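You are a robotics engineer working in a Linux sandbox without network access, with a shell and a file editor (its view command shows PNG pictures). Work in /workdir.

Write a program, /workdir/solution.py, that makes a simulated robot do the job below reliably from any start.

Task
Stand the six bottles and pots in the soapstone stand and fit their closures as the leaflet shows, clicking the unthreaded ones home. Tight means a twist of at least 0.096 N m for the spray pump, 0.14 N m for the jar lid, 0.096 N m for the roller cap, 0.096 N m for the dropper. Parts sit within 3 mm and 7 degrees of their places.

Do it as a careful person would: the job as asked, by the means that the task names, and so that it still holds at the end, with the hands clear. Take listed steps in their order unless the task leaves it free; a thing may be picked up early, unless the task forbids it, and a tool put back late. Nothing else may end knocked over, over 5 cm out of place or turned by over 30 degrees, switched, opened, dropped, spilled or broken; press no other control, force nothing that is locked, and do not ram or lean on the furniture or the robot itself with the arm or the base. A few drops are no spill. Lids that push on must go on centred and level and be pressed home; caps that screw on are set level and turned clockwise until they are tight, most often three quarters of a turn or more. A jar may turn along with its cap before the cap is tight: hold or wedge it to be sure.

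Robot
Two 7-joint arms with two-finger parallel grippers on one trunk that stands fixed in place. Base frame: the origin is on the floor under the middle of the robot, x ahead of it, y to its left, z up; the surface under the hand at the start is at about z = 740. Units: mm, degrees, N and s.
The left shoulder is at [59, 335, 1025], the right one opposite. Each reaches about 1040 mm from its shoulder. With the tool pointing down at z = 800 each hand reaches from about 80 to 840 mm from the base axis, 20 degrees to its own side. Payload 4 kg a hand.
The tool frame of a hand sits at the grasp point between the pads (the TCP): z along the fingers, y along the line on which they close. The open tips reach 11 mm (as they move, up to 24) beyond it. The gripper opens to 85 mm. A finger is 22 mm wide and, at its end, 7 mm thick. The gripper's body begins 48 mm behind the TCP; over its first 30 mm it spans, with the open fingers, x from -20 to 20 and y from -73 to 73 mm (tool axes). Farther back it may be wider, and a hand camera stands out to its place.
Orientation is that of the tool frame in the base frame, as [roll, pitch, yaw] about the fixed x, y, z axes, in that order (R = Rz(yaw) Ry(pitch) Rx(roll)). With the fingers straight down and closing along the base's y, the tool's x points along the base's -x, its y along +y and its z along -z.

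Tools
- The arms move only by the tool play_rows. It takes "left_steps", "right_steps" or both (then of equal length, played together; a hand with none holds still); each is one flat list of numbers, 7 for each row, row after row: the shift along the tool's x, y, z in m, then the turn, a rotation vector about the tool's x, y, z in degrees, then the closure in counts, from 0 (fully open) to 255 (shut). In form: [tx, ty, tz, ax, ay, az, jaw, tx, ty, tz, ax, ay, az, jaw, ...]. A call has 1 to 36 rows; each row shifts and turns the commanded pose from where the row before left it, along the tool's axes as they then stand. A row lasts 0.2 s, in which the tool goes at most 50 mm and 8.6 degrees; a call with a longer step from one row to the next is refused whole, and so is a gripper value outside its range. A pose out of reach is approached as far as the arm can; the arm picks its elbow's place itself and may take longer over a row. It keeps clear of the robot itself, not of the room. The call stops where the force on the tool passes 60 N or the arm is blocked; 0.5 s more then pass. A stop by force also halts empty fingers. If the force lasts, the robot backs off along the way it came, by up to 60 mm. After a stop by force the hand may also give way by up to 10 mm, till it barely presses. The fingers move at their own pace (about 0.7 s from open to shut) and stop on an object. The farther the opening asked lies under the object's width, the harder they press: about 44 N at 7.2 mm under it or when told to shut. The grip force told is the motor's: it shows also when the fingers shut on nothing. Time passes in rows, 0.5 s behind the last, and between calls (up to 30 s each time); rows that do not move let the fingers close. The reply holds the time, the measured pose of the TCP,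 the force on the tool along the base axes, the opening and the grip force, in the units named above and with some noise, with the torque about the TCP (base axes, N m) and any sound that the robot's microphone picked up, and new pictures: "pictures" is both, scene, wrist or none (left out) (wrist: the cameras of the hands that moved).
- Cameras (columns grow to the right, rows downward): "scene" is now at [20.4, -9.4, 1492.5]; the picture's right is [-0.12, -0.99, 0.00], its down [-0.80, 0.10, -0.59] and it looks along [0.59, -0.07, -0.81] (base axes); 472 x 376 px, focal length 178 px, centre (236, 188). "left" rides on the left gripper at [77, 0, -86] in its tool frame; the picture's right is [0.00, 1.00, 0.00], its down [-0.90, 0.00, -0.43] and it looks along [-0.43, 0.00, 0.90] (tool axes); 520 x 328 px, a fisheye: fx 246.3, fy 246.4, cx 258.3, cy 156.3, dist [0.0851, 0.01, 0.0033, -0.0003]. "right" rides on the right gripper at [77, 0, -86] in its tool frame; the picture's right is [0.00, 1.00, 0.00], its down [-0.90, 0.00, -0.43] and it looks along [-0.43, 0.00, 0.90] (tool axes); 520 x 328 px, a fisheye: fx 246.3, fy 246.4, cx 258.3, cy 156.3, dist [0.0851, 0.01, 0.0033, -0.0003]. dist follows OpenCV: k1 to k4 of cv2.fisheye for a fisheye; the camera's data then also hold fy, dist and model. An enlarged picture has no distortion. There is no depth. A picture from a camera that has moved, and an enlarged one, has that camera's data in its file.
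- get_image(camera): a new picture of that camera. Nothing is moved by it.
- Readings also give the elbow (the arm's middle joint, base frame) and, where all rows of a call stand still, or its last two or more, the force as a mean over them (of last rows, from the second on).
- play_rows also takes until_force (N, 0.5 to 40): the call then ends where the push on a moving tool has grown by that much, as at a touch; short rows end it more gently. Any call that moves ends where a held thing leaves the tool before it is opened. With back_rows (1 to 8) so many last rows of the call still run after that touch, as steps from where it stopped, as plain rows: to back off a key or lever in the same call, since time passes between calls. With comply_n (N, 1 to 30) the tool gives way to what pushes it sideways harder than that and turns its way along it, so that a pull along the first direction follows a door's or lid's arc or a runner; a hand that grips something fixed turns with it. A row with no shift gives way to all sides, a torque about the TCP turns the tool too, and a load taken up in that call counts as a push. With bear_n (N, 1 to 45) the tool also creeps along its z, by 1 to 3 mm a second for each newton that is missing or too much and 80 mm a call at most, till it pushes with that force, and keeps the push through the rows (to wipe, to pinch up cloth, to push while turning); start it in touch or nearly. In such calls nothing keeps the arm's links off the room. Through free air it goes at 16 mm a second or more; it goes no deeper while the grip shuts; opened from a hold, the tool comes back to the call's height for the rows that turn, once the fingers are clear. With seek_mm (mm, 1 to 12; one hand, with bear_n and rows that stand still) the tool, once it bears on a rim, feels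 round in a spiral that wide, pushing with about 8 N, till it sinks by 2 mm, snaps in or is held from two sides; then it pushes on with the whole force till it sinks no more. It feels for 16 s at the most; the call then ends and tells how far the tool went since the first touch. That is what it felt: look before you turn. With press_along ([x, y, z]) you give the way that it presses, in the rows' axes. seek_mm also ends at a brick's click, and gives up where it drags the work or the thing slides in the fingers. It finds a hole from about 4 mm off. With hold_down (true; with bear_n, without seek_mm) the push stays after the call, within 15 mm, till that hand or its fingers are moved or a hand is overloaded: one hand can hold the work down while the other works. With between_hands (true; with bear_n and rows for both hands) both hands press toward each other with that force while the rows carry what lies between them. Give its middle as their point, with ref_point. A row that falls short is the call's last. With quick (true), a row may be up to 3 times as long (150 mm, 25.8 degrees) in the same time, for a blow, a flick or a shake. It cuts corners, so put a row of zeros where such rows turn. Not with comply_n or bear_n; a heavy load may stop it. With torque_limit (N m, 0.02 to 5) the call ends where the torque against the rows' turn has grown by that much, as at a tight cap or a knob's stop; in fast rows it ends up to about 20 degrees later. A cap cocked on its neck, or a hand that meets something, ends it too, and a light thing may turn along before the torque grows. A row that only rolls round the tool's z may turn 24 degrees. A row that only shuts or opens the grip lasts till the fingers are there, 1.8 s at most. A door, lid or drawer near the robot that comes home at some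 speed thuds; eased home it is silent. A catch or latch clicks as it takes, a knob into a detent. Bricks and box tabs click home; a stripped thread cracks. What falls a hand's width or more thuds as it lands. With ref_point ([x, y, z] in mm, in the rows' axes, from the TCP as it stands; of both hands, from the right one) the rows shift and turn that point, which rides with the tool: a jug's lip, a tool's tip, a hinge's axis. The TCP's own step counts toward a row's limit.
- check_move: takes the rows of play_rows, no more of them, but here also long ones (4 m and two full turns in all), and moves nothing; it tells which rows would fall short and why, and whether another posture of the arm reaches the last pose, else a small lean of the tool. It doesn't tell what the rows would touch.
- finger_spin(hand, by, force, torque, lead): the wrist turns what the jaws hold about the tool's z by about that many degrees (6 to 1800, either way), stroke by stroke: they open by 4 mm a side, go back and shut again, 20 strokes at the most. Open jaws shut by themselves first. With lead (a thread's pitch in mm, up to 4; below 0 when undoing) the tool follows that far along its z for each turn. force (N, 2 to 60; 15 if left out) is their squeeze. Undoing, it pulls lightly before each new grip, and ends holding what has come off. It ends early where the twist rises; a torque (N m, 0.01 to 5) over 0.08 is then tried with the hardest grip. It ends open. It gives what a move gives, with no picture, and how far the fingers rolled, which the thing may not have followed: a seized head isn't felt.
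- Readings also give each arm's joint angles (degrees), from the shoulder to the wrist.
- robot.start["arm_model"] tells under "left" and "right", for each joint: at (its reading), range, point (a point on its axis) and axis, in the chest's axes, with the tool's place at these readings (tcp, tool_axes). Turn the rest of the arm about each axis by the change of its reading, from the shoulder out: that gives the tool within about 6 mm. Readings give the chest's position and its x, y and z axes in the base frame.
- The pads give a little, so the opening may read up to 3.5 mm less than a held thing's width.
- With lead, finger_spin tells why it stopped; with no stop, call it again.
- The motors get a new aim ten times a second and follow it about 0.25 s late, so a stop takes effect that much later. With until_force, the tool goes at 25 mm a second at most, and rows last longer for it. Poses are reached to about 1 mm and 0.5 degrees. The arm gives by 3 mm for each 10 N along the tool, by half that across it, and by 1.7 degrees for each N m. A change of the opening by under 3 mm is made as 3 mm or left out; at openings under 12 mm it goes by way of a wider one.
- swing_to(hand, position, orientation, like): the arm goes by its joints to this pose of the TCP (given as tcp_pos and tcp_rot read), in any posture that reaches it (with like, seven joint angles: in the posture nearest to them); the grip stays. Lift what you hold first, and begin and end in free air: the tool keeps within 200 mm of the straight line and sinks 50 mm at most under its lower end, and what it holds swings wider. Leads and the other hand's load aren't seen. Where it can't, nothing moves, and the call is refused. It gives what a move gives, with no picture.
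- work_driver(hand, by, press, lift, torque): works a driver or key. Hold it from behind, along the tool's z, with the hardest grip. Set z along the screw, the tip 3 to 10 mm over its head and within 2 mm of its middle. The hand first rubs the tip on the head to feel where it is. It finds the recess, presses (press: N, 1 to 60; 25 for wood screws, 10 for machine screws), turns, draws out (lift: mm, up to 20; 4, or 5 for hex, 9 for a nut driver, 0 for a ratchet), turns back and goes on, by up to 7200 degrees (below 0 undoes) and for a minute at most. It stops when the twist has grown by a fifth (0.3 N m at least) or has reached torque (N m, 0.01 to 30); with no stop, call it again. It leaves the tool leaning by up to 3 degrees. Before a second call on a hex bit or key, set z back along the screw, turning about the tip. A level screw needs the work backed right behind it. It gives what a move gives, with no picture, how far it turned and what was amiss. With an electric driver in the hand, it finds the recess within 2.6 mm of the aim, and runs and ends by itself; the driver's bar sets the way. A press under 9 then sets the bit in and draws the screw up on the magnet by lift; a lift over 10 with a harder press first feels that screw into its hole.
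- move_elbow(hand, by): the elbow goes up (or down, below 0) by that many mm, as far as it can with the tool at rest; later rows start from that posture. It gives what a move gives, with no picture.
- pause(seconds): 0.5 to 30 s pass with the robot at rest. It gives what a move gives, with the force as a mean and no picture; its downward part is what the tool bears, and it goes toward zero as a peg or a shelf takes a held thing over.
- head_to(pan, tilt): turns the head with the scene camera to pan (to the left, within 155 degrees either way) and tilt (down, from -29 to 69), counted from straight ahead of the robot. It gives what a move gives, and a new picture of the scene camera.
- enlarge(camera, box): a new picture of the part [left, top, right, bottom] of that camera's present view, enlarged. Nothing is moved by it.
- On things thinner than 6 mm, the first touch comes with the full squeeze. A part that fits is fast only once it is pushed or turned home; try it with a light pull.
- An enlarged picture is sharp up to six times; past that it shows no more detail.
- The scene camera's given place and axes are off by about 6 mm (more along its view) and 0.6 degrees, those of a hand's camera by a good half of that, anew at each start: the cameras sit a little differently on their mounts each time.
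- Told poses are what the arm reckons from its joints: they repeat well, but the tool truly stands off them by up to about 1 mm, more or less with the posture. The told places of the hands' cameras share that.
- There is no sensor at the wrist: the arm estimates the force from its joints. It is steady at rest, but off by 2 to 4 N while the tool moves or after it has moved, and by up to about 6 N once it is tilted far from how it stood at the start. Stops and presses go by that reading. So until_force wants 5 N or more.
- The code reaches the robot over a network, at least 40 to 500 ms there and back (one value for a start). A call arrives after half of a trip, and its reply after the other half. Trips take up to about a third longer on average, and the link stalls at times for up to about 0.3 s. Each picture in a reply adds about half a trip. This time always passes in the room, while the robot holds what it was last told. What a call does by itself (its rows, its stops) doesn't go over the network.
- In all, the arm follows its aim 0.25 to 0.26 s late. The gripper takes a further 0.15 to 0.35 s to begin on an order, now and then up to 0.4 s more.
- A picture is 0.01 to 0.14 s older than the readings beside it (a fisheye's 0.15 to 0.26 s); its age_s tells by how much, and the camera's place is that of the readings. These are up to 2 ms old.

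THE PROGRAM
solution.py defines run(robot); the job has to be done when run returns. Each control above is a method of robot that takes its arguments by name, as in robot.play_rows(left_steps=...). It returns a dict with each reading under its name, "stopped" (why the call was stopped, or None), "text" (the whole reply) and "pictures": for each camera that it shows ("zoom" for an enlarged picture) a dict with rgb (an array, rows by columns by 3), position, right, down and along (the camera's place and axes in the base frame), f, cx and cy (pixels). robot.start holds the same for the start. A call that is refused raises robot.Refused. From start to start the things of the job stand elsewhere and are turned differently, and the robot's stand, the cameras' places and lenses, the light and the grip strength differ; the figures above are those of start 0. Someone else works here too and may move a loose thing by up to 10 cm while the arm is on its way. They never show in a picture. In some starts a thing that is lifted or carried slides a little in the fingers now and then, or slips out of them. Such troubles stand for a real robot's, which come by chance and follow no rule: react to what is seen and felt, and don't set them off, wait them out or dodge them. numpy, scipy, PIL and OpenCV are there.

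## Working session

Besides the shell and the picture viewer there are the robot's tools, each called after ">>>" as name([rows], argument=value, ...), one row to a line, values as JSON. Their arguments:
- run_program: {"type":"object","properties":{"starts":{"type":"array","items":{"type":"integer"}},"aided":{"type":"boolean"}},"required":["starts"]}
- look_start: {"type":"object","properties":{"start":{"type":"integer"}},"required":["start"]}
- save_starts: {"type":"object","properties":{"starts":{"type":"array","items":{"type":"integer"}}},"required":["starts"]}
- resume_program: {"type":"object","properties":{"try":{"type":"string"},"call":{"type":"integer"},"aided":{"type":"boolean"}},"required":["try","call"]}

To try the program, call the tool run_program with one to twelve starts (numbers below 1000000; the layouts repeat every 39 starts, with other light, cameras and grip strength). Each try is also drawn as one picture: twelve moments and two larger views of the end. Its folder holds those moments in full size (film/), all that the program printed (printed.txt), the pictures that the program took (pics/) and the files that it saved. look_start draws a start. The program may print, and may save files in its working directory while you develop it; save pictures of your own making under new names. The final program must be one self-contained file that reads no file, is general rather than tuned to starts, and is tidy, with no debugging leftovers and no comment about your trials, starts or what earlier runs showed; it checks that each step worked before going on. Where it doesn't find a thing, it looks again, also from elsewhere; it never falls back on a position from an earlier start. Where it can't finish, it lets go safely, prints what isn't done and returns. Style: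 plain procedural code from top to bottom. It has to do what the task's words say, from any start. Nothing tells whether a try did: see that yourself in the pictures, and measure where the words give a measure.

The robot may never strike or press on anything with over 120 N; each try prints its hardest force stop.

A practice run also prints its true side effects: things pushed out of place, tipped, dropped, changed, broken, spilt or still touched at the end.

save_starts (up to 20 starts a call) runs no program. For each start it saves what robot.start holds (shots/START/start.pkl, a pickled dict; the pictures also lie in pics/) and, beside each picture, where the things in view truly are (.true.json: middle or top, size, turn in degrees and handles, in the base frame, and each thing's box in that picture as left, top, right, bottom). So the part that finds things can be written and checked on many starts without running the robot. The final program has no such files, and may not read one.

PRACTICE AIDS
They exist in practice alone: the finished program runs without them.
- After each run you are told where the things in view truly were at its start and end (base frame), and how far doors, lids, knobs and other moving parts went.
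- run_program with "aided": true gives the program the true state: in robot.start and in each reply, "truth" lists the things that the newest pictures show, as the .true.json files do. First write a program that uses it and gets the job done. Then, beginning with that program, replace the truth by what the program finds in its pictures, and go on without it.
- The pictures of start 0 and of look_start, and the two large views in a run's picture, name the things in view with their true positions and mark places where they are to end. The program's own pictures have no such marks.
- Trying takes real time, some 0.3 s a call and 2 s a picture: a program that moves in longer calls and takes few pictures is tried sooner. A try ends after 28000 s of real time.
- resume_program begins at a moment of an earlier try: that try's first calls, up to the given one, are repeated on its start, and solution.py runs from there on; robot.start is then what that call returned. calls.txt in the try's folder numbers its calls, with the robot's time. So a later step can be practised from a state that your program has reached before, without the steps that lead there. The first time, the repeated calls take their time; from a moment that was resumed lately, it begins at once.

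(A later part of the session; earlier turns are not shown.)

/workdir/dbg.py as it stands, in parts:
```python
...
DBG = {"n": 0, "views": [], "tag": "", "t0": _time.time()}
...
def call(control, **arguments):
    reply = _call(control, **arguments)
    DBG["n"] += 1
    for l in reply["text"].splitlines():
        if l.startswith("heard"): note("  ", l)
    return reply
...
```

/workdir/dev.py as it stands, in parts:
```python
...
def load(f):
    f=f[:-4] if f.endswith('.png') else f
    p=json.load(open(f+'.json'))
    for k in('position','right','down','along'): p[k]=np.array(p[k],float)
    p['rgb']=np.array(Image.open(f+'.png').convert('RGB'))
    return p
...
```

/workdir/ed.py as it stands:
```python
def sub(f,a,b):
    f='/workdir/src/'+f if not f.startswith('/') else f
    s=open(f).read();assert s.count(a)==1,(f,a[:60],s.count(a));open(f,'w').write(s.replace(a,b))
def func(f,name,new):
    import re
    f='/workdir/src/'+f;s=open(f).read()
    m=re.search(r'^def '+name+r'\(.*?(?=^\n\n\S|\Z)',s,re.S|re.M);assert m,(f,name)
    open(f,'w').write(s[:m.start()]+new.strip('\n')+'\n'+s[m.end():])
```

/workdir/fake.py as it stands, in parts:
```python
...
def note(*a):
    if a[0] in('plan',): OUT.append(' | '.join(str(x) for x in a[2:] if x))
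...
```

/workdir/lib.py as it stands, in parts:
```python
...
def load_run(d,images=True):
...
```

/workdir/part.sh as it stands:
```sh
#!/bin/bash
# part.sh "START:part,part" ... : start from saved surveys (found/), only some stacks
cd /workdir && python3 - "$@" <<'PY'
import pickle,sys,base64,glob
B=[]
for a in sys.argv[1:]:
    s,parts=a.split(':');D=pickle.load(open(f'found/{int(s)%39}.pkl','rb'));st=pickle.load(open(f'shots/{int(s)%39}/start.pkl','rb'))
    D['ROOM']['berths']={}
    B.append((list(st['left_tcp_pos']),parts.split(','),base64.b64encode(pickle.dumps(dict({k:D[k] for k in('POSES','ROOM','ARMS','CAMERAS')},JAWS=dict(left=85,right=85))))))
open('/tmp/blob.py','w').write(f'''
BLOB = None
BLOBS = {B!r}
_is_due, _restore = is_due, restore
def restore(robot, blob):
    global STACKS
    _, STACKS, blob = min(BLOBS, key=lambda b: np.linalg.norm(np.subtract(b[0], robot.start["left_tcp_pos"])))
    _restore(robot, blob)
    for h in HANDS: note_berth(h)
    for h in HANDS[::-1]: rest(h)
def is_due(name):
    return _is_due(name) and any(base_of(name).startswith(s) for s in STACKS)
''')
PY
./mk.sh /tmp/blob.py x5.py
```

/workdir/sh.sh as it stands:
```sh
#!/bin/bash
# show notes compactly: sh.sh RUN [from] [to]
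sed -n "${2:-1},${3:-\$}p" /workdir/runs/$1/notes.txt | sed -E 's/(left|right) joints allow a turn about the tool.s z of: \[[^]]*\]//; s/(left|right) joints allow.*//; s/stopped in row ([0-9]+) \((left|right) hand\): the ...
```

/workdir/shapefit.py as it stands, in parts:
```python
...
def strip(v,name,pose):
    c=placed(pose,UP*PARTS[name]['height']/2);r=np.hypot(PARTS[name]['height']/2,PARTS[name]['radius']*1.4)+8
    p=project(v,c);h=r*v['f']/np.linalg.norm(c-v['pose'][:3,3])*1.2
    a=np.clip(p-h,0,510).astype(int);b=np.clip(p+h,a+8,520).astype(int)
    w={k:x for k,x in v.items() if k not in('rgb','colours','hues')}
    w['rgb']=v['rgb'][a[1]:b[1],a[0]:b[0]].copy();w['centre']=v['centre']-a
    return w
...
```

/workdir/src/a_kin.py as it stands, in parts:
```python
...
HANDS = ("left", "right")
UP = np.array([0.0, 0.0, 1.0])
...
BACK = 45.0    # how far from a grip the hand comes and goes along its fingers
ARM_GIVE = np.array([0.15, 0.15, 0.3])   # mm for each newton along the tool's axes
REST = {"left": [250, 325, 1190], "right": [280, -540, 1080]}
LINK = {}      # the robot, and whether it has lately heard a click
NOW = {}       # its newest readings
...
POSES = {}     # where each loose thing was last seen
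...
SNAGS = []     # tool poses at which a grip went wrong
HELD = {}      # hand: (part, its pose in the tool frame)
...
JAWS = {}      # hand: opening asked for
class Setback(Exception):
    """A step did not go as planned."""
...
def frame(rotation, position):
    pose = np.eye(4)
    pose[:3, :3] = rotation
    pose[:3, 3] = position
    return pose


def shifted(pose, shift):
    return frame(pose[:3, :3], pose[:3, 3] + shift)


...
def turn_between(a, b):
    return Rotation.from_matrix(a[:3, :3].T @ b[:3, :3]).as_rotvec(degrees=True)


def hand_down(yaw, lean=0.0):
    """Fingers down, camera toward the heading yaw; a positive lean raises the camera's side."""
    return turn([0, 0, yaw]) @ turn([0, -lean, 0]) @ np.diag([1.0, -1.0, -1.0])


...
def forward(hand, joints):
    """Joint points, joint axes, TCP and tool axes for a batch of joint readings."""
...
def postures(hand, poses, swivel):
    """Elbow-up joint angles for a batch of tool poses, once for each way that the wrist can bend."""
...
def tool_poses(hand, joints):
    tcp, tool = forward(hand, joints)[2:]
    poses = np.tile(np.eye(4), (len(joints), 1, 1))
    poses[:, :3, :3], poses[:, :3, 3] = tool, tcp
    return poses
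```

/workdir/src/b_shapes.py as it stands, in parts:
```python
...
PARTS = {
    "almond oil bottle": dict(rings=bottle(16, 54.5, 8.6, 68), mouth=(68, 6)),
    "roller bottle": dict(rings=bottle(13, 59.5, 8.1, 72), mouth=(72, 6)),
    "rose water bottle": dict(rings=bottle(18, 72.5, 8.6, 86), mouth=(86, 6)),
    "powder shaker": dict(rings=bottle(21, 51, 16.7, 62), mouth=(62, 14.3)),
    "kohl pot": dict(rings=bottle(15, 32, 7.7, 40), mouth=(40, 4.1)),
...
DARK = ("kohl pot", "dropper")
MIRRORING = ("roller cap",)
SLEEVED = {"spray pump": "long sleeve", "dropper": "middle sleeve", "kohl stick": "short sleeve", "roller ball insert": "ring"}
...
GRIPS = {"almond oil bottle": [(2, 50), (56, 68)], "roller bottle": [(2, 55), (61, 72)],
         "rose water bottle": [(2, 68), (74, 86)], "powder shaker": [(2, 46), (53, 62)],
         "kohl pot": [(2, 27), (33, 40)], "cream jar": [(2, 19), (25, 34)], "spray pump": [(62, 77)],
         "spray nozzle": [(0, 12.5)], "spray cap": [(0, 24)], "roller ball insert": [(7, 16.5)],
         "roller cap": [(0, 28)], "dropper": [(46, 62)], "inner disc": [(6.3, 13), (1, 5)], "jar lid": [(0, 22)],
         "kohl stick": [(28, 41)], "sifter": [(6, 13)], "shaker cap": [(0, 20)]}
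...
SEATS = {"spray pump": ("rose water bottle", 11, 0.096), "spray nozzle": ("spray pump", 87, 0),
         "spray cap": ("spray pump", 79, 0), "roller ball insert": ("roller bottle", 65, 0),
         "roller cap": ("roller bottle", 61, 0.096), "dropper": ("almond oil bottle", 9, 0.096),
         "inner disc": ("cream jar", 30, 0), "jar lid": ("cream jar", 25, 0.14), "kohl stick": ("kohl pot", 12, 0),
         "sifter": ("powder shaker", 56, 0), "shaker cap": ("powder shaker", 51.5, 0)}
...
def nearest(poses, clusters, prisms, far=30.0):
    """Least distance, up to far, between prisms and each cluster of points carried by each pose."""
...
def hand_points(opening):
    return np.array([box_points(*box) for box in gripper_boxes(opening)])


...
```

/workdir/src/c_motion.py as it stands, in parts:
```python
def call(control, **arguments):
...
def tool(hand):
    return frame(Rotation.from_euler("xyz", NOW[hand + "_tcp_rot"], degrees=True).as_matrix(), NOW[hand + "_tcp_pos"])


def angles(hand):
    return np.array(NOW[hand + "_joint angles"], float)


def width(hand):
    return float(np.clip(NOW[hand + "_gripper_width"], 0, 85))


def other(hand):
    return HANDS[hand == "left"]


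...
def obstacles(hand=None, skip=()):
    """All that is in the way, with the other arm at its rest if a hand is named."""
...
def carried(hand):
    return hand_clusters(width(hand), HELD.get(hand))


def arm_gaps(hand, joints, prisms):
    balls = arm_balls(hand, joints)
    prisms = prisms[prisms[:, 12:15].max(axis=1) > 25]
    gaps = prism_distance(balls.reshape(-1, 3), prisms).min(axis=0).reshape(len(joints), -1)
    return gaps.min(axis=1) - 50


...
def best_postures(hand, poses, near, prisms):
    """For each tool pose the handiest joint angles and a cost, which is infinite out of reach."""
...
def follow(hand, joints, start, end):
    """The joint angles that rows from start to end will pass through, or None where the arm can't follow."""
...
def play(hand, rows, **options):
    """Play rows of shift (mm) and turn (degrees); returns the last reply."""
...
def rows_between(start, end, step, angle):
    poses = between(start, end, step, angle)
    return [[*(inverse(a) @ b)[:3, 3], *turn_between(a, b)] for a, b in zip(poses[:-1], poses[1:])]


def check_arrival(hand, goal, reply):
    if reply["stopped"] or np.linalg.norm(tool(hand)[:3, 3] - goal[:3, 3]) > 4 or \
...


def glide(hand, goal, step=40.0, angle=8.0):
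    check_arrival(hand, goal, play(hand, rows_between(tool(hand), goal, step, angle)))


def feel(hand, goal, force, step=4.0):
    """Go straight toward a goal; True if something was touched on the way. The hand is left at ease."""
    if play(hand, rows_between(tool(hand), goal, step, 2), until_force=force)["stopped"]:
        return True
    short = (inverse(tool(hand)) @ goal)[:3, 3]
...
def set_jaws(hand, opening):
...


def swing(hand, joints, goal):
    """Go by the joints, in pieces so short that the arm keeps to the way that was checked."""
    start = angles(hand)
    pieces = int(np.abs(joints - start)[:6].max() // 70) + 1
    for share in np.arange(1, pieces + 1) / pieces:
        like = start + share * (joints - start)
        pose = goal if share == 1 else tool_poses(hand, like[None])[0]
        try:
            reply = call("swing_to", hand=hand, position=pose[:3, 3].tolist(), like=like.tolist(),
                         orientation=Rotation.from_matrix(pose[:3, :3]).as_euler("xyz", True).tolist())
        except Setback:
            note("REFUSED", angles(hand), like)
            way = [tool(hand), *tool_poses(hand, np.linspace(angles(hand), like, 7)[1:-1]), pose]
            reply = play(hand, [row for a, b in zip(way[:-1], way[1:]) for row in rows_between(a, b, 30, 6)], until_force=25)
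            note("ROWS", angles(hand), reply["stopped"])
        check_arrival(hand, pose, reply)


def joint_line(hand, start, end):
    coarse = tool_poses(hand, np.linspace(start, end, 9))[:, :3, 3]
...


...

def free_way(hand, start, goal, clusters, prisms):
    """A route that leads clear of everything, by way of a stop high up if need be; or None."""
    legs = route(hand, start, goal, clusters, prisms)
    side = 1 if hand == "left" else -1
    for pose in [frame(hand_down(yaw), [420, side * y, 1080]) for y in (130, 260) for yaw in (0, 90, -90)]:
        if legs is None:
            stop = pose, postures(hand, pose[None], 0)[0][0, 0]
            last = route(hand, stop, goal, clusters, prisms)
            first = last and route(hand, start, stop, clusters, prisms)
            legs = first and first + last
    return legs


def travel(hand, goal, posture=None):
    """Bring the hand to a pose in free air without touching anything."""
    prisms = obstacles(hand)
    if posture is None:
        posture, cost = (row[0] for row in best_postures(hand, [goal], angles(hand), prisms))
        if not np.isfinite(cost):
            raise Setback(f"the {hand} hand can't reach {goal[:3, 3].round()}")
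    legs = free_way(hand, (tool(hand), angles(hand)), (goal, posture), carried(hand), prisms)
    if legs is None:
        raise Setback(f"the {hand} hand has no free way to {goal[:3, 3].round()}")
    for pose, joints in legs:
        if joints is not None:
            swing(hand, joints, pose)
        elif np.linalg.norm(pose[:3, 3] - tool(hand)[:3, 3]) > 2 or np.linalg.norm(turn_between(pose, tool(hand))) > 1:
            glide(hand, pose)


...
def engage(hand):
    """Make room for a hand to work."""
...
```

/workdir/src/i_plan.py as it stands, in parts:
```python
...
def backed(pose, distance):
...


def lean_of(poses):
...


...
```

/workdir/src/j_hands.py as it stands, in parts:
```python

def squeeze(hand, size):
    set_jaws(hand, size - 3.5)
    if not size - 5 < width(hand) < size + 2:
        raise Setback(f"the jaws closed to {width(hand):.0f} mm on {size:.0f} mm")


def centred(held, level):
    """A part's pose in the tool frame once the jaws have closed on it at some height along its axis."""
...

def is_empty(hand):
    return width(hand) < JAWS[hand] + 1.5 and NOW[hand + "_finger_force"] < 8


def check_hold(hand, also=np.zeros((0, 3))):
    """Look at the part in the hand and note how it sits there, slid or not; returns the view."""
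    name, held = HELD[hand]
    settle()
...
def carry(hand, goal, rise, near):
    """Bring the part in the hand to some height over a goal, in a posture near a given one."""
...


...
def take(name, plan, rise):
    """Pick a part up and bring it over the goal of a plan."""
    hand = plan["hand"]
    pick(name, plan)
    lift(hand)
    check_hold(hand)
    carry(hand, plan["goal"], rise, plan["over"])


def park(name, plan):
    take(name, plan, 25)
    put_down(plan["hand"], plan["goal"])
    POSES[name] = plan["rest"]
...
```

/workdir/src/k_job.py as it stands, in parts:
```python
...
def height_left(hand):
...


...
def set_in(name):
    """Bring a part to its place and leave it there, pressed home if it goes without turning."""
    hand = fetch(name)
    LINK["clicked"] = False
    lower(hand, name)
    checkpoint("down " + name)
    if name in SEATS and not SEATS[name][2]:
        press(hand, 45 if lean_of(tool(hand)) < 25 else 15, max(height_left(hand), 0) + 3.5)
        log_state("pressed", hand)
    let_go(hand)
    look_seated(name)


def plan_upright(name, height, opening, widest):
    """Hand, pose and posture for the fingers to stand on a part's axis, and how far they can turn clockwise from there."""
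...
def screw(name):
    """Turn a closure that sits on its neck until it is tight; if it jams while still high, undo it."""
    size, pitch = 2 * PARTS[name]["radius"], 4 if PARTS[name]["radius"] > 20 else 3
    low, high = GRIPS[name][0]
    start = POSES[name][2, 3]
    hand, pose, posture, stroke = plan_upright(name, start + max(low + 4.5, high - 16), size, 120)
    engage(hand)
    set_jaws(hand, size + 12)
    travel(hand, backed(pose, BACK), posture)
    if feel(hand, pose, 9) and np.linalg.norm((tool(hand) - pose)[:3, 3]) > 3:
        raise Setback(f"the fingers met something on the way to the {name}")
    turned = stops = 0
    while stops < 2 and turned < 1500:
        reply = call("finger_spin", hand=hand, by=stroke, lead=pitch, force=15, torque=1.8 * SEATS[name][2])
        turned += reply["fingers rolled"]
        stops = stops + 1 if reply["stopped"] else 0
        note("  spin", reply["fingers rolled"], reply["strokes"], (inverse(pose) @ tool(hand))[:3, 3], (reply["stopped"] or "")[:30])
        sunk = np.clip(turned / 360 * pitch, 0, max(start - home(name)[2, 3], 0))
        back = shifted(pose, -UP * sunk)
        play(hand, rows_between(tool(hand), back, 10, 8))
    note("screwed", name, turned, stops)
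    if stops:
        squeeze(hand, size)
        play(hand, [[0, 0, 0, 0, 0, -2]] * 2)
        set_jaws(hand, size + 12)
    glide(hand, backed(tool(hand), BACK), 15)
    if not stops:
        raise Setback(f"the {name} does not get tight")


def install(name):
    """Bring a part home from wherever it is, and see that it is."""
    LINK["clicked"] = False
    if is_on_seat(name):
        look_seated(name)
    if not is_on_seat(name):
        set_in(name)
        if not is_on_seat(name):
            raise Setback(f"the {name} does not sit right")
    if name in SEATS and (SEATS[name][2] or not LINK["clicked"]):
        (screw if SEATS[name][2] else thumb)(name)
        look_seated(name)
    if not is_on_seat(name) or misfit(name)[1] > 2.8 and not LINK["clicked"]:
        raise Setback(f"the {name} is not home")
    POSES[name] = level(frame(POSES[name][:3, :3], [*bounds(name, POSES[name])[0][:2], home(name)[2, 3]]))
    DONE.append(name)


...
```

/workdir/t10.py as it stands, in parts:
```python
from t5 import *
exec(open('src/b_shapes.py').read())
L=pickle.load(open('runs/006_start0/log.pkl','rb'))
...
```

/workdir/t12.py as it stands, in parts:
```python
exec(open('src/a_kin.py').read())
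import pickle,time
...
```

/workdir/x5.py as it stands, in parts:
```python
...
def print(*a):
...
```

```bash
cd /workdir; cat lib.py | head -60; cat fake.py; cat ed.py; cat mk.sh par.sh res.sh
```

```text
import glob,pickle,time,sys,json
for _f in sorted(glob.glob('/workdir/src/[a-x]_*.py')): exec(compile(open(_f).read(),_f,'exec'))
from dev import load,truth,tile,ortho
from PIL import Image
np.set_printoptions(precision=2,suppress=True,linewidth=170)
for _s in PARTS.values(): prepare_shape(_s)
def start_of(s):
    st=pickle.load(open(f'/workdir/shots/{s%39}/start.pkl','rb'));NOW.update(st);learn_arms(st);learn_cameras(st)
    ROOM.clear();ROOM.update(top=740.,fixtures={},boards={});POSES.clear();HELD.clear()
    return st
def load_run(d,images=True):
    d='/workdir/runs/'+d
    L=pickle.load(open(d+'/log.pkl','rb'))
    for k,g in (('ROOM',ROOM),('POSES',POSES),('CAMERAS',CAMERAS),('ARMS',ARMS),('NOW',NOW)): g.clear();g.update(L[k])
    F=sorted([f for f in glob.glob(d+'/pics/*.png') if '/000_' not in f],key=lambda f:int(f.split('/')[-1].split('_')[0]))
    if len(F)!=len(L['views']): print('COUNT',len(F),len(L['views']))
    for v,f in zip(L['views'],F):
        v['file']=f
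        if images: v['rgb']=np.array(Image.open(v['file']).convert('RGB'))
    return L
def pix(v):
    if 'rgb' not in v: v['rgb']=np.array(Image.open(v['file']).convert('RGB'))
    return v
def draw(v,name,pose,col=(255,0,0),im=None,k=1,reach=1.2,show_found=False):
    im=cv2.resize(v['rgb'],None,fx=k,fy=k,interpolation=cv2.INTER_CUBIC) if im is None else im
    m=match_edges(name,pose,v,reach)
    for p,n,o,s in zip(m['pixels'],m['normals'],m['offsets'],m['strength']):
        if show_found and s>6: cv2.circle(im,tuple(((p+o*n)*k-.5).round().astype(int).tolist()),0,(0,255,0),-1)
        cv2.circle(im,tuple((p*k-.5).round().astype(int).tolist()),0 if k<2 else 1,col,-1)
    return im
def survey_of(d):
    L=load_run(d);V=[v for v in L['views'] if v['tag']=='survey']
    for h in HANDS:
        W=[v for v in L['views'] if v['hand']==h and v['tag'] in('cal','survey')]
        for v in W: v['pose']=v['told']@CAMERAS[h]['fix']
        calibrate(h,W)
    for k,b in ROOM['boards'].items():
        b=fit('board',b,V,(20,12,6,3,1.5),(30,30,2,.2,.2,3));ROOM['boards'][k]=b;ROOM['fixtures'][k]=prism(b,*BOARD['half'],-10,0)
    return L,V
def crop(v,name,pose,size=150,col=(255,0,0),r=None,**kw):
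    c=placed(pose,UP*PARTS[name]['height']/2);r=r or np.hypot(PARTS[name]['height']/2,PARTS[name]['radius']*1.3)*1.15+2
    p=project(v,c);h=r*v['f']/np.linalg.norm(c-v['pose'][:3,3]);k=size/(2*h)
    M=np.array([[k,0,-(p[0]-h)*k+.5*k-.5],[0,k,-(p[1]-h)*k+.5*k-.5]]);im=cv2.warpAffine(v['rgb'],M,(size,size),flags=cv2.INTER_CUBIC)
    im=(255*(im/255.)**.8).astype('u1')
    if col is not None:
      m=match_edges(name,pose,v,1.2)
      for q in m['pixels']:
        x,y=((q-p+h)*k-.5).round().astype(int)
        if 0<=x<size and 0<=y<size: im[y,x]=col
    return im
def err(name,pose,T):
    if name not in T: return None
    t=T[name];c=placed(pose,UP*PARTS[name]['height']/2)
    return np.r_[c-t['centre'],angle_between(pose[:3,2],UP)-t['tilt']]

def note(*a): pass
def state(d,label,k=0):
    L=load_run(d,False);C=[c for c in pickle.load(open(f'/workdir/runs/{d}/checks.pkl','rb')) if c[1]==label or c[0]==label][k]
    for key,v in C[2].items():
        g=globals()[key];g.clear();g.extend(v) if key=='DONE' else g.update(v)
import warnings;warnings.filterwarnings("ignore");exec(open("lib.py").read())
OUT=[];T={'swings':0}
def note(*a):
    if a[0] in('plan',): OUT.append(' | '.join(str(x) for x in a[2:] if x))
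def checkpoint(*a): pass
def extra_text(): return ''
def describe(p):
    g=p['grip'];return f"{p['hand'][0]} c{p['cost']:.0f} w{p['size']:.0f} pl{p['play']} {lean_of(p['start']@g):.0f}>{lean_of(p['goal']@g):.0f} z{(g[:3,3]+g[:3,2]*tip_reach(p['size']))[2]:.0f}"
def put(hand,pose,j):
    NOW[hand+'_tcp_pos']=pose[:3,3].copy();NOW[hand+'_tcp_rot']=Rotation.from_matrix(pose[:3,:3]).as_euler('xyz',True);NOW[hand+'_joint angles']=np.array(j)
def play(hand,rows,**o):
    p=tool(hand);j=angles(hand)
    for r in rows:
        q=p@frame(turn(r[3:]),r[:3])
        if np.abs(r).max()>1e-6:
            path=follow(hand,j,p,q)
            if path is None: raise Setback(f'FAKE: {hand} cannot follow at {q[:3,3].round()} {j.round()}')
            j=path[-1]
        p=q
    put(hand,p,j)
    if hand not in HELD or JAWS[hand]>width(hand): NOW[hand+'_gripper_width']=JAWS[hand]
    NOW['stopped']=None
    if 'bear_n' in o: LINK['clicked']=True
    return NOW
def swing(hand,j,goal): put(hand,goal,j);T['swings']+=1
def settle(): pass
def photograph(*a): return {}
def fit(name,pose,*a): return pose
def merit(*a): return .8
def support(*a): return 1,1
def is_empty(h): return False
def check_hold(h,also=None): return {}
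def squeeze(h,size): JAWS[h]=size-3.5;NOW[h+'_gripper_width']=size
def inspect(name):
    c,r=bounds(name,POSES[name]);close_views(nearer_hand(c),c,r+12,4,[name]);return .8
def put_down(hand,goal):
    glide(hand,goal@inverse(HELD[hand][1]));let_go(hand)
def lower(hand,name):
    glide(hand,aim(hand,entry(name)+5));glide(hand,aim(hand,5 if SEATS.get(name,(0,0,0))[2] else 0))
def call(control,**a):
    assert control=='finger_spin';POSES[CUR]=frame(POSES[CUR][:3,:3],home(CUR)[:3,3]);return {'fingers rolled':120,'stopped':'x','strokes':1}
def setup(s):
    found(s);ROOM['berths']={};JAWS.update(left=85,right=85)
    for n in GRIPS:
        if n in POSES:
            G=np.array([ROOM['fixtures'][k] for k in('table',0,1)]);POSES[n]=shifted(POSES[n],UP*max(0,-prism_distance(placed(POSES[n],PARTS[n]['skin']),G).min()))
    for h in HANDS:
        g=frame(hand_down(0,-10),REST[h]);put(h,g,postures(h,g[None],0)[0][0,0]);NOW[h+'_gripper_width']=85;note_berth(h)
def job(s,verbose=False):
    global CUR
    setup(s);t=time.time();res=[];T['swings']=0
    for name in [*POCKETS,*SEATS]:
        CUR=name;OUT.clear();bad=False
        for k in range(3 if name in POSES else 0):
            try: install(name);break
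            except Setback as e:
                OUT.append(f'!! {e}');bad=True
                pickle.dump(dict(POSES=POSES,NOW=NOW,HELD=HELD,DONE=DONE,ROOM=ROOM),open(f'/tmp/fail_{s}_{name[:8]}_{k}.pkl','wb'))
                try: recover()
                except Setback as e: OUT.append(f'!!! {e}');HELD.clear()
        if name not in DONE: bad=True;POSES[name]=home(name);DONE.append(name)
        if bad or verbose or len(OUT)>2: res.append(f'   {name[:13]}: '+' ; '.join(OUT)[:330])
    print(f'== {s} {time.time()-t:.0f}s swings {T["swings"]}');[print(r) for r in res];sys.stdout.flush()
if __name__=='__main__' and sys.argv[0]=='fake.py':
    for s in sys.argv[1:]: job(int(s))
def fail(s,name,k=0):
    setup(s);D=pickle.load(open(f'/tmp/fail_{s}_{name[:8]}_{k}.pkl','rb'))
    for key,v in D.items():
        g=globals()[key];g.clear();g.extend(v) if key=='DONE' else g.update(v)
def why(name):
    grips,sizes,gc=grip_table(name);starts=POSES[name][None] if PARTS[name]['square'] else spun(POSES[name],24)
    picks=(starts[:,None]@grips).reshape(-1,4,4);sz=np.tile(sizes,len(starts))
    for pl in (13,7):
        r=room_costs(picks,sz,[name],65,pl);print(name,POSES[name][:3,3].round(),'axis',POSES[name][:3,2],'low',placed(POSES[name],PARTS[name]['skin'])[:,2].min().round(1),'pl',pl,'room',np.isfinite(r).sum(),[np.isfinite(reach_costs(h,picks,r)[0]).sum() for h in HANDS],np.unique(lean_of(picks[np.isfinite(r)]).round(-1)))
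def whyroute(hand,goal,posture):
    prisms=obstacles(hand);j=angles(hand);start=tool(hand);ends=path_gaps(hand,np.array([j,posture]),prisms);print('ends',ends,j.round(),posture.round())
    for rise in (0,50,110,180,260):
        level=min(start[2,3],goal[2,3])+rise
        tops=[shifted(p,UP*max(0,level-p[2,3])) for p in (start,goal)]
        lifts=[follow(hand,*leg) for leg in zip((j,posture),(start,goal),tops)]
        print(' ',rise,[None if l is None else path_gaps(hand,l,prisms).min().round(1) for l in lifts],None if any(l is None for l in lifts) else path_gaps(hand,joint_line(hand,lifts[0][-1],lifts[1][-1]),prisms).min().round(1))
def sub(f,a,b):
    f='/workdir/src/'+f if not f.startswith('/') else f
    s=open(f).read();assert s.count(a)==1,(f,a[:60],s.count(a));open(f,'w').write(s.replace(a,b))
def func(f,name,new):
    import re
    f='/workdir/src/'+f;s=open(f).read()
    m=re.search(r'^def '+name+r'\(.*?(?=^\n\n\S|\Z)',s,re.S|re.M);assert m,(f,name)
    open(f,'w').write(s[:m.start()]+new.strip('\n')+'\n'+s[m.end():])
#!/bin/sh
cd /workdir && cat src/[a-x]_*.py dbg.py "$@" > solution.py && python3 -m py_compile solution.py
#!/bin/bash
# par.sh script args... : split args over two processes
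export OMP_NUM_THREADS=1 OPENBLAS_NUM_THREADS=1; s=$1; shift; a=("$@"); h=$(( (${#a[@]}+1)/2 ))
python3 $s "${a[@]:0:$h}" > /tmp/o1 2>&1 & python3 $s "${a[@]:$h}" > /tmp/o2 2>&1; wait; cat /tmp/o1 /tmp/o2
#!/bin/bash
# res.sh RUN LABEL xfile : build solution.py with the checkpoint state embedded
cd /workdir && python3 - "$1" "$2" <<'PY'
import pickle,sys,base64
C=[c for c in pickle.load(open(f'runs/{sys.argv[1]}/checks.pkl','rb')) if c[1]==sys.argv[2] or str(c[0])==sys.argv[2]][0]
open('/tmp/blob.py','w').write(f'\nBLOB = {base64.b64encode(pickle.dumps(C[2]))!r}\n');print('n',C[0],C[1])
PY
./mk.sh /tmp/blob.py $3
```

```bash
cd /workdir; cat > t50.py <<'E'
exec(open('lib.py').read())
L=load_run('016_start4',False);print(angles('left'),tool('left')[:3,3],HELD)
j=angles('left');pr=obstacles('left');print('arm gap',arm_gaps('left',j[None],pr),'hand',nearest(tool('left')[None],hand_points(40),pr).min(),NOW['left_elbow'])
L=load_run('016_start15',False)
for a,b in (([25.9,28.5,-6.9,112.8,31.5,46.9,56.8],[36.71,50.38,0.51,66.91,-22.57,58.33,-96.93]),):
    J=np.linspace(a,b,7);print(tool_poses('left',J)[:,:3,3].round(),lean_of(tool_poses('left',J)).round())
    print(forward('left',J)[0][:,3].round())
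L=load_run('016_start11',False)
for h in HANDS:
    J=np.linspace([-0.5,20.7,-17.2,127.5,-82.8,-27.1,-3.7],[-18.07,19.,-6.74,118.07,-56.56,21.87,-27.39],4);print(h,tool_poses(h,J)[:,:3,3].round().tolist(),lean_of(tool_poses(h,J)).round())
E
python3 t50.py; sed -n 50,60p runs/016_start11/calls.txt; W=130 ./sh.sh 016_start11 | awk '$1>=40 && $1<=60'; cat runs/016_start4/setbacks.txt | cut -c1-120 | head -8
```

```text
[-18.6  52.2 -80.5  99.1  36.3  64.7  53.8] [398.   60.7 931. ] {}
arm gap [-29.] hand 30.0 [367.8, 445.0, 1287.9]
[[ 438.  221.  859.]
 [ 453.  173.  851.]
 [ 468.  119.  845.]
 [ 482.   61.  842.]
 [ 495.   -0.  843.]
 [ 505.  -64.  848.]
 [ 512. -129.  858.]] [19. 14.  8.  2.  5. 12. 20.]
[[ 242.  248. 1395.]
 [ 260.  231. 1381.]
 [ 276.  214. 1366.]
 [ 291.  196. 1350.]
 [ 304.  178. 1332.]
 [ 314.  159. 1313.]
 [ 323.  141. 1293.]]
left [[550.0, 326.0, 921.0], [577.0, 318.0, 927.0], [584.0, 320.0, 936.0], [569.0, 333.0, 944.0]] [40. 39. 38. 36.]
right [[550.0, -325.0, 921.0], [578.0, -317.0, 927.0], [585.0, -319.0, 937.0], [570.0, -332.0, 944.0]] [40. 39. 38. 36.]
50 86.9 s enlarge
51 89.9 s play_rows
52 91.6 s play_rows
53 92.8 s play_rows
54 93.8 s pause
55 93.9 s enlarge
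56 95.9 s play_rows
57 99.2 s swing_to
58 102.4 s play_rows
59 105.6 s swing_to
60 107.3 s play_rows
42 70s v11 inspect powder shaker 0.68 <[415.4 -429.5 760.9] t89.9> (0.68 0.68)
42 70s v11 plan powder shaker r c8.2 w42 pl13 pick60 put30 tipz18
50 87s v12 last look powder shaker 0.49 [0.48 -0.08 0.1 ] [0.1 0.05 -0. ]
51 90s v12 arrive [0.05 0.13 -0.35] [0.22 -0.17 -0.05]
52 92s v12 grip powder shaker 42.00 42.00 19.00 (1.70 0.90 -0.60)
55 94s v13 hold powder shaker 0.40 0.40 [0.04 0.05 -0.18] [0.18 0.27 -0.11] 42.00
57 99s v13 REFUSED [-0.5 20.7 -17.2 127.5 -82.8 -27.1 -3.7] [-18.07 19. -6.74 118.07 -56.56 21.87 -27.39]
58 102s v13 ROWS [-6.8 18.5 7.2 118.4 -62.4 25.8 -22.5] None
28 61.5 ('swing_to was refused: it found no way there; nothing moved',)
29 70.8 ('swing_to was refused: it found no way there; nothing moved',)
36 93.7 ('the left hand has no free way to [473. 126. 854.]',)
36 93.7 ('the left hand has no free way to [430. 155. 854.]',)
36 93.7 ('the left hand has no free way to [494.  28. 854.]',)
36 93.7 ('the left hand has no free way to [367. 155. 854.]',)
36 93.7 ('the left hand has no free way to [518.  40. 833.]',)
36 93.7 ('the left hand has no free way to [378. 158. 854.]',)
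```

```bash
cd /workdir; cat > t51.py <<'E'
import pickle,glob,numpy as np
for d in sorted(glob.glob('runs/01[2-6]_*/log.pkl')):
    V=pickle.load(open(d,'rb'))['views'];out=[]
    for h in('left','right'):
        W=[v for v in V if v['hand']==h and v.get('joints') is not None]
        for a,b in zip(W[:-1],W[1:]):
            if a['joints'][5]*b['joints'][5]<0: out.append(f"{a['n']}:{a['joints'][5]:.0f}>{b['joints'][5]:.0f}")
    if out: print(d[5:-8],len(out),out[:7])
E
python3 t51.py
```

```text
014_start0 7 ['28:58>-71', '58:-42>54', '1365:68>-36', '1012:17>-31', '1015:-31>92', '1277:83>-72', '1326:-78>47']
014_start21 14 ['15:56>-34', '19:-34>64', '436:76>-26', '444:-19>65', '508:52>-13', '519:-14>69', '603:82>-49']
014_start3 16 ['12:66>-11', '16:-11>57', '218:61>-21', '222:-21>24', '461:35>-54', '467:-54>58', '168:99>-48']
014_start9 10 ['15:51>-34', '19:-34>60', '82:61>-90', '87:-90>90', '161:23>-30', '164:-30>50', '1333:50>-42']
015_start1 2 ['12:66>-22', '16:-22>68']
015_start11 4 ['27:57>-72', '57:-42>54', '83:60>-82', '88:-82>99']
015_start12 2 ['12:66>-21', '16:-21>69']
015_start13 2 ['27:67>-72', '57:-42>54']
015_start15 2 ['28:61>-72', '58:-42>53']
015_start16 4 ['27:55>-71', '57:-38>54', '83:59>-87', '88:-87>98']
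015_start17 3 ['12:55>-31', '16:-31>62', '83:-81>76']
015_start2 4 ['29:98>-70', '59:-37>53', '85:60>-81', '90:-81>85']
015_start4 2 ['17:56>-31', '21:-31>64']
015_start5 2 ['12:55>-33', '16:-33>63']
015_start7 2 ['12:54>-33', '16:-33>61']
015_start8 2 ['15:63>-29', '19:-29>78']
016_start11 2 ['42:45>-78', '55:-77>45']
016_start15 8 ['146:75>-59', '163:-75>74', '198:66>-75', '224:-63>58', '1632:74>-20', '1645:-20>50', '1986:63>-40']
```

```bash
cd /workdir; cat > /tmp/e.py <<'E'
exec(open('/workdir/ed.py').read())
func('c_motion.py','glide','''
def glide(hand, goal, step=40.0, angle=8.0):
    """Go straight to a pose; an arm that starts under strain needs a second go."""
    reply = play(hand, rows_between(tool(hand), goal, step, angle))
    if not reply["stopped"] and np.linalg.norm(tool(hand)[:3, 3] - goal[:3, 3]) > 2:
        reply = play(hand, rows_between(tool(hand), goal, min(step, 10), angle))
    check_arrival(hand, goal, reply)
''')
func('c_motion.py','swing','''
def swing(hand, joints, goal):
    """Go by the joints, in pieces so short that the arm keeps to the way that was checked; False if the robot refuses."""
    start = angles(hand)
    pieces = int(np.abs(joints - start)[:6].max() // 70) + 1
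    for share in np.arange(1, pieces + 1) / pieces:
        like = start + share * (joints - start)
        if share < 1 and abs(like[5]) < 10:
            like[5] = np.copysign(10, like[5])
        pose = goal if share == 1 else tool_poses(hand, like[None])[0]
        try:
            reply = call("swing_to", hand=hand, position=pose[:3, 3].tolist(), like=like.tolist(),
                         orientation=Rotation.from_matrix(pose[:3, :3]).as_euler("xyz", True).tolist())
        except Setback:
            note("REFUSED", angles(hand), like, tool(hand), pose, list(HELD))
            return False
        check_arrival(hand, pose, reply)
    return True
''')
func('c_motion.py','path_gaps','''
def path_gaps(hand, joints, clusters, prisms, slack=0.0):
    """How far the hand with its load, and the arm with some slack, keep from the prisms in each posture."""
    gaps = nearest(tool_poses(hand, joints), clusters, prisms).min(axis=1)
    return np.minimum(gaps, arm_gaps(hand, joints, prisms) - 8 + slack)
''')
func('c_motion.py','route','''
def route(hand, start, goal, clusters, prisms, least_rise):
    """Legs (pose, joint angles or None for a straight line) from one (pose, joint angles) to another, or None."""
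    def gap(path):
        return -1.0 if path is None else path_gaps(hand, path, clusters, prisms, slack).min()

    slack = max(0, 23 - arm_gaps(hand, start[1][None], prisms)[0])
    margins = [min(gap(joints[None]) - 1.5, 12) for _, joints in (start, goal)]
    straight = follow(hand, start[1], start[0], goal[0]) if np.abs(goal[1] - start[1]).max() < 60 else None
    if straight is not None and np.abs(straight[-1] - goal[1]).max() < 14 and gap(straight) > max(min(margins), 5):
        return [(goal[0], None)]
    for rise in (rise for rise in (0, 50, 110, 180, 260) if rise >= least_rise):
        level = min(start[0][2, 3], goal[0][2, 3]) + rise
        tops = [shifted(pose, UP * max(0, level - pose[2, 3])) for pose, _ in (start, goal)]
        lifts = [follow(hand, joints, pose, top) for (pose, joints), top in zip((start, goal), tops)]
        if any(lift is None or gap(lift) < margin for lift, margin in zip(lifts, margins)):
            break
        if gap(joint_line(hand, lifts[0][-1], lifts[1][-1])) > 12:
            return [(tops[0], None), (tops[1], lifts[1][-1]), (goal[0], None)]
    return None
''')
func('c_motion.py','free_way','''
def free_way(hand, start, goal, clusters, prisms, caution=0):
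    """A route that leads clear of everything, by way of a stop high up if need be; caution makes it higher. Or None."""
    legs = route(hand, start, goal, clusters, prisms, 100 * caution) if caution < 2 else None
    side = 1 if hand == "left" else -1
    stops = [frame(hand_down(yaw), [420, side * y, 1080]) for y in (130, 260) for yaw in (0, 90, -90)]
    for pose in stops[::-1] if caution > 2 else stops:
        if legs is None:
            stop = pose, postures(hand, pose[None], 0)[0][0, 0]
            last = route(hand, stop, goal, clusters, prisms, 40 * caution)
            first = last and route(hand, start, stop, clusters, prisms, 40 * caution)
            legs = first and first + last
    return legs


def run_legs(hand, legs):
    """Follow a route; False if the robot refuses a leg."""
    for pose, joints in legs:
        if joints is not None and not swing(hand, joints, pose):
            return False
        if np.linalg.norm(pose[:3, 3] - tool(hand)[:3, 3]) > 2 or np.linalg.norm(turn_between(pose, tool(hand))) > 1:
            glide(hand, pose)
    return True
''')
func('c_motion.py','travel','''
def travel(hand, goal, posture=None):
    """Bring the hand to a pose in free air without touching anything."""
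    prisms = obstacles(hand)
    if posture is None:
        posture, cost = (row[0] for row in best_postures(hand, [goal], angles(hand), prisms))
        if not np.isfinite(cost):
            raise Setback(f"the {hand} hand can't reach {goal[:3, 3].round()}")
    for caution in range(4):
        legs = free_way(hand, (tool(hand), angles(hand)), (goal, posture), carried(hand), prisms, caution)
        if legs and run_legs(hand, legs):
            return
        if legs is None and caution == 0:
            break
    raise Setback(f"the {hand} hand has no free way to {goal[:3, 3].round()}")
''')
sub('c_motion.py','''def other(hand):''','''def force_on(hand):
    return np.array(NOW[hand + "_wrist_force"], float)


def other(hand):''')
func('j_hands.py','squeeze','''
def squeeze(hand, size):
    """Close the jaws on a part: lightly on a wide one, and hard on a narrow one, which offers little hold."""
    set_jaws(hand, size - 3.5 if size > 20 else 0)
    if not size - 5 < width(hand) < size + 3.5:
        raise Setback(f"the jaws closed to {width(hand):.0f} mm on {size:.0f} mm")
''')
func('j_hands.py','is_empty','''
def is_empty(hand):
    """Whether the jaws hold nothing; if they have gone slack, they are closed further to be sure."""
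    if JAWS[hand] > 0 and NOW[hand + "_finger_force"] < 8:
        set_jaws(hand, 0)
    return width(hand) < 5
''')
sub('j_hands.py','''    carry(hand, plan["goal"], rise, plan["over"])
''','''    try:
        carry(hand, plan["goal"], rise, plan["over"])
    except Setback:
        SNAGS.append(plan["start"] @ plan["grip"])
        raise
''')
func('k_job.py','press','''
def press(hand, depth):
    """Push straight down, harder step by step and without wandering aside, until it clicks or has sunk by some depth."""
    def bear(force):
        aside = ((start - tool(hand))[:3, 3] + 0.15 * (force_on(hand) - at_ease)) * [1, 1, 0]
        axes = tool(hand)[:3, :3]
        play(hand, [[*aside @ axes, 0, 0, 0], *np.zeros((2, 6))], bear_n=force, press_along=(-axes[2]).tolist())
        note("  press", force, tool(hand)[:3, 3] - start[:3, 3], force_on(hand), LINK["clicked"])

    start, at_ease = tool(hand), force_on(hand)
    for force in (9, 15, 22, 30, 38, 45, 45):
        if force == 22 and JAWS[hand] > 0:
            set_jaws(hand, 0)
        bear(force)
        if LINK["clicked"] or start[2, 3] - tool(hand)[2, 3] > depth:
            break
    for eased in (force / 2, 5, 5):
        bear(eased)
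''')
sub('k_job.py','press(hand, 45 if lean_of(tool(hand)) < 25 else 15, max(height_left(hand), 0) + 3.5)','press(hand, max(height_left(hand), 0) + 3.5)')
func('k_job.py','thumb','''
def push_home(name):
    """Press a part home: with the shut fingers on its top, or gripping it if that is pointed."""
    low, high = GRIPS[name][0]
    size = 2 * PARTS[name]["radius"] if name in POINTED else 0
    level = max(low + 1, high - 10) if size else PARTS[name]["height"]
    hand, pose, posture, _ = plan_upright(name, POSES[name][2, 3] + level, size, 0)
    engage(hand)
    set_jaws(hand, size and size + 12)
    travel(hand, backed(pose, BACK), posture)
    if size:
        reach_round(hand, name, pose)
        squeeze(hand, size)
    if size or feel(hand, backed(pose, -8), 6, 2):
        press(hand, 6)
    set_jaws(hand, size and size + 12)
    glide(hand, backed(pose, BACK), 15)
''')
sub('k_job.py','''def push_home(name):''','''def reach_round(hand, name, pose):
    """Bring the open fingers down round a part."""
    if feel(hand, pose, 9) and np.linalg.norm((tool(hand) - pose)[:3, 3]) > 3:
        raise Setback(f"the fingers met something on the way to the {name}")


def push_home(name):''')
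sub('k_job.py','''    if feel(hand, pose, 9) and np.linalg.norm((tool(hand) - pose)[:3, 3]) > 3:
        raise Setback(f"the fingers met something on the way to the {name}")
    turned''','''    reach_round(hand, name, pose)
    turned''')
sub('k_job.py','(screw if SEATS[name][2] else thumb)','(screw if SEATS[name][2] else push_home)')
sub('b_shapes.py','MIRRORING = (','POINTED = ("kohl stick", "roller ball insert")\nMIRRORING = (')
sub('a_kin.py','''ARM_GIVE = np.array([0.15, 0.15, 0.3])   # mm for each newton along the tool's axes
''','')
sub('/workdir/dbg.py','''    for l in reply["text"].splitlines():
''','''    h = arguments.get("hand") or ("left" if "left_steps" in arguments else "right" if "right_steps" in arguments else None)
    if h:
        extra = " / ".join(l for l in reply["text"].splitlines() if l.split(":")[0].strip() not in LINK["robot"].start and "joints allow" not in l and "mean force" not in l)
        opts = {k: v for k, v in arguments.items() if k in ("bear_n", "until_force", "by")}
        open("trace.txt", "a").write(f"{DBG['n']} {NOW['time_s']:.1f} {control[:4]} {h[0]} {opts or ''} {tool(h)[:3,3].round(1)} F{force_on(h)} w{width(h):.1f}/{JAWS[h]:.0f} g{NOW[h+'_finger_force']} {extra[:260]}\\n")
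    if "truth" in reply: DBG.setdefault("truth", {}).update({t["name"]: t for t in reply["truth"]} if isinstance(reply["truth"], list) else {})
    for l in reply["text"].splitlines():
''')
E
python3 /tmp/e.py; grep -n ARM_GIVE src/*.py; sed -i 's/^def swing(hand,j,goal): put(hand,goal,j);T\[.swings.\]+=1/def swing(hand,j,goal): put(hand,goal,j);T["swings"]+=1;return True/' fake.py; sed -i 's/^def put(hand,pose,j):/def force_on(h): return np.zeros(3)\ndef put(hand,pose,j):/' fake.py
cat >> x5.py <<'E'
_look_seated, _due5 = look_seated, is_due
def look_seated(name):
    try: _look_seated(name)
    finally:
        t = DBG.get("truth", {}).get(name.replace("kohl stick", "kohl stopper"))
        if t: note("  TRUE", name, t["centre"], t["foot_top_z"], t["tilt"], "seat", t["centre"][2] - PARTS[name]["height"] / 2 - 750)
def is_due(name):
    DBG.setdefault("tries", {})
    ok = _due5(name) and DBG["tries"].get(name, 0) < globals().get("CAP", 3)
    if ok: DBG["tries"][name] = DBG["tries"].get(name, 0) + 1
    return ok
E
./par.sh fake.py 4 7
```

```text
== 4 42s swings 100
   rose water bo: l c3 w36 pl13 20>20 z47 ; r c7 w36 pl13 40>50 z21 ; r c2 w36 pl13 0>0 z25
   spray nozzle: l c9 w15 pl13 56>20 z3 ; l c11 w15 pl13 15>55 z11 ; l c4 w15 pl13 10>10 z7
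== 7 32s swings 99
   rose water bo: l c4 w36 pl13 20>20 z39 ; r c9 w36 pl13 30>60 z30 ; r c1 w36 pl13 0>0 z25
```

```bash
cd /workdir; ./part.sh 4:rose 15:roller 11:kohl 1:cream 2:powder 5:rose 7:roller 12:kohl,cream 13:powder 16:rose 17:kohl
```

```text
(no output)
```

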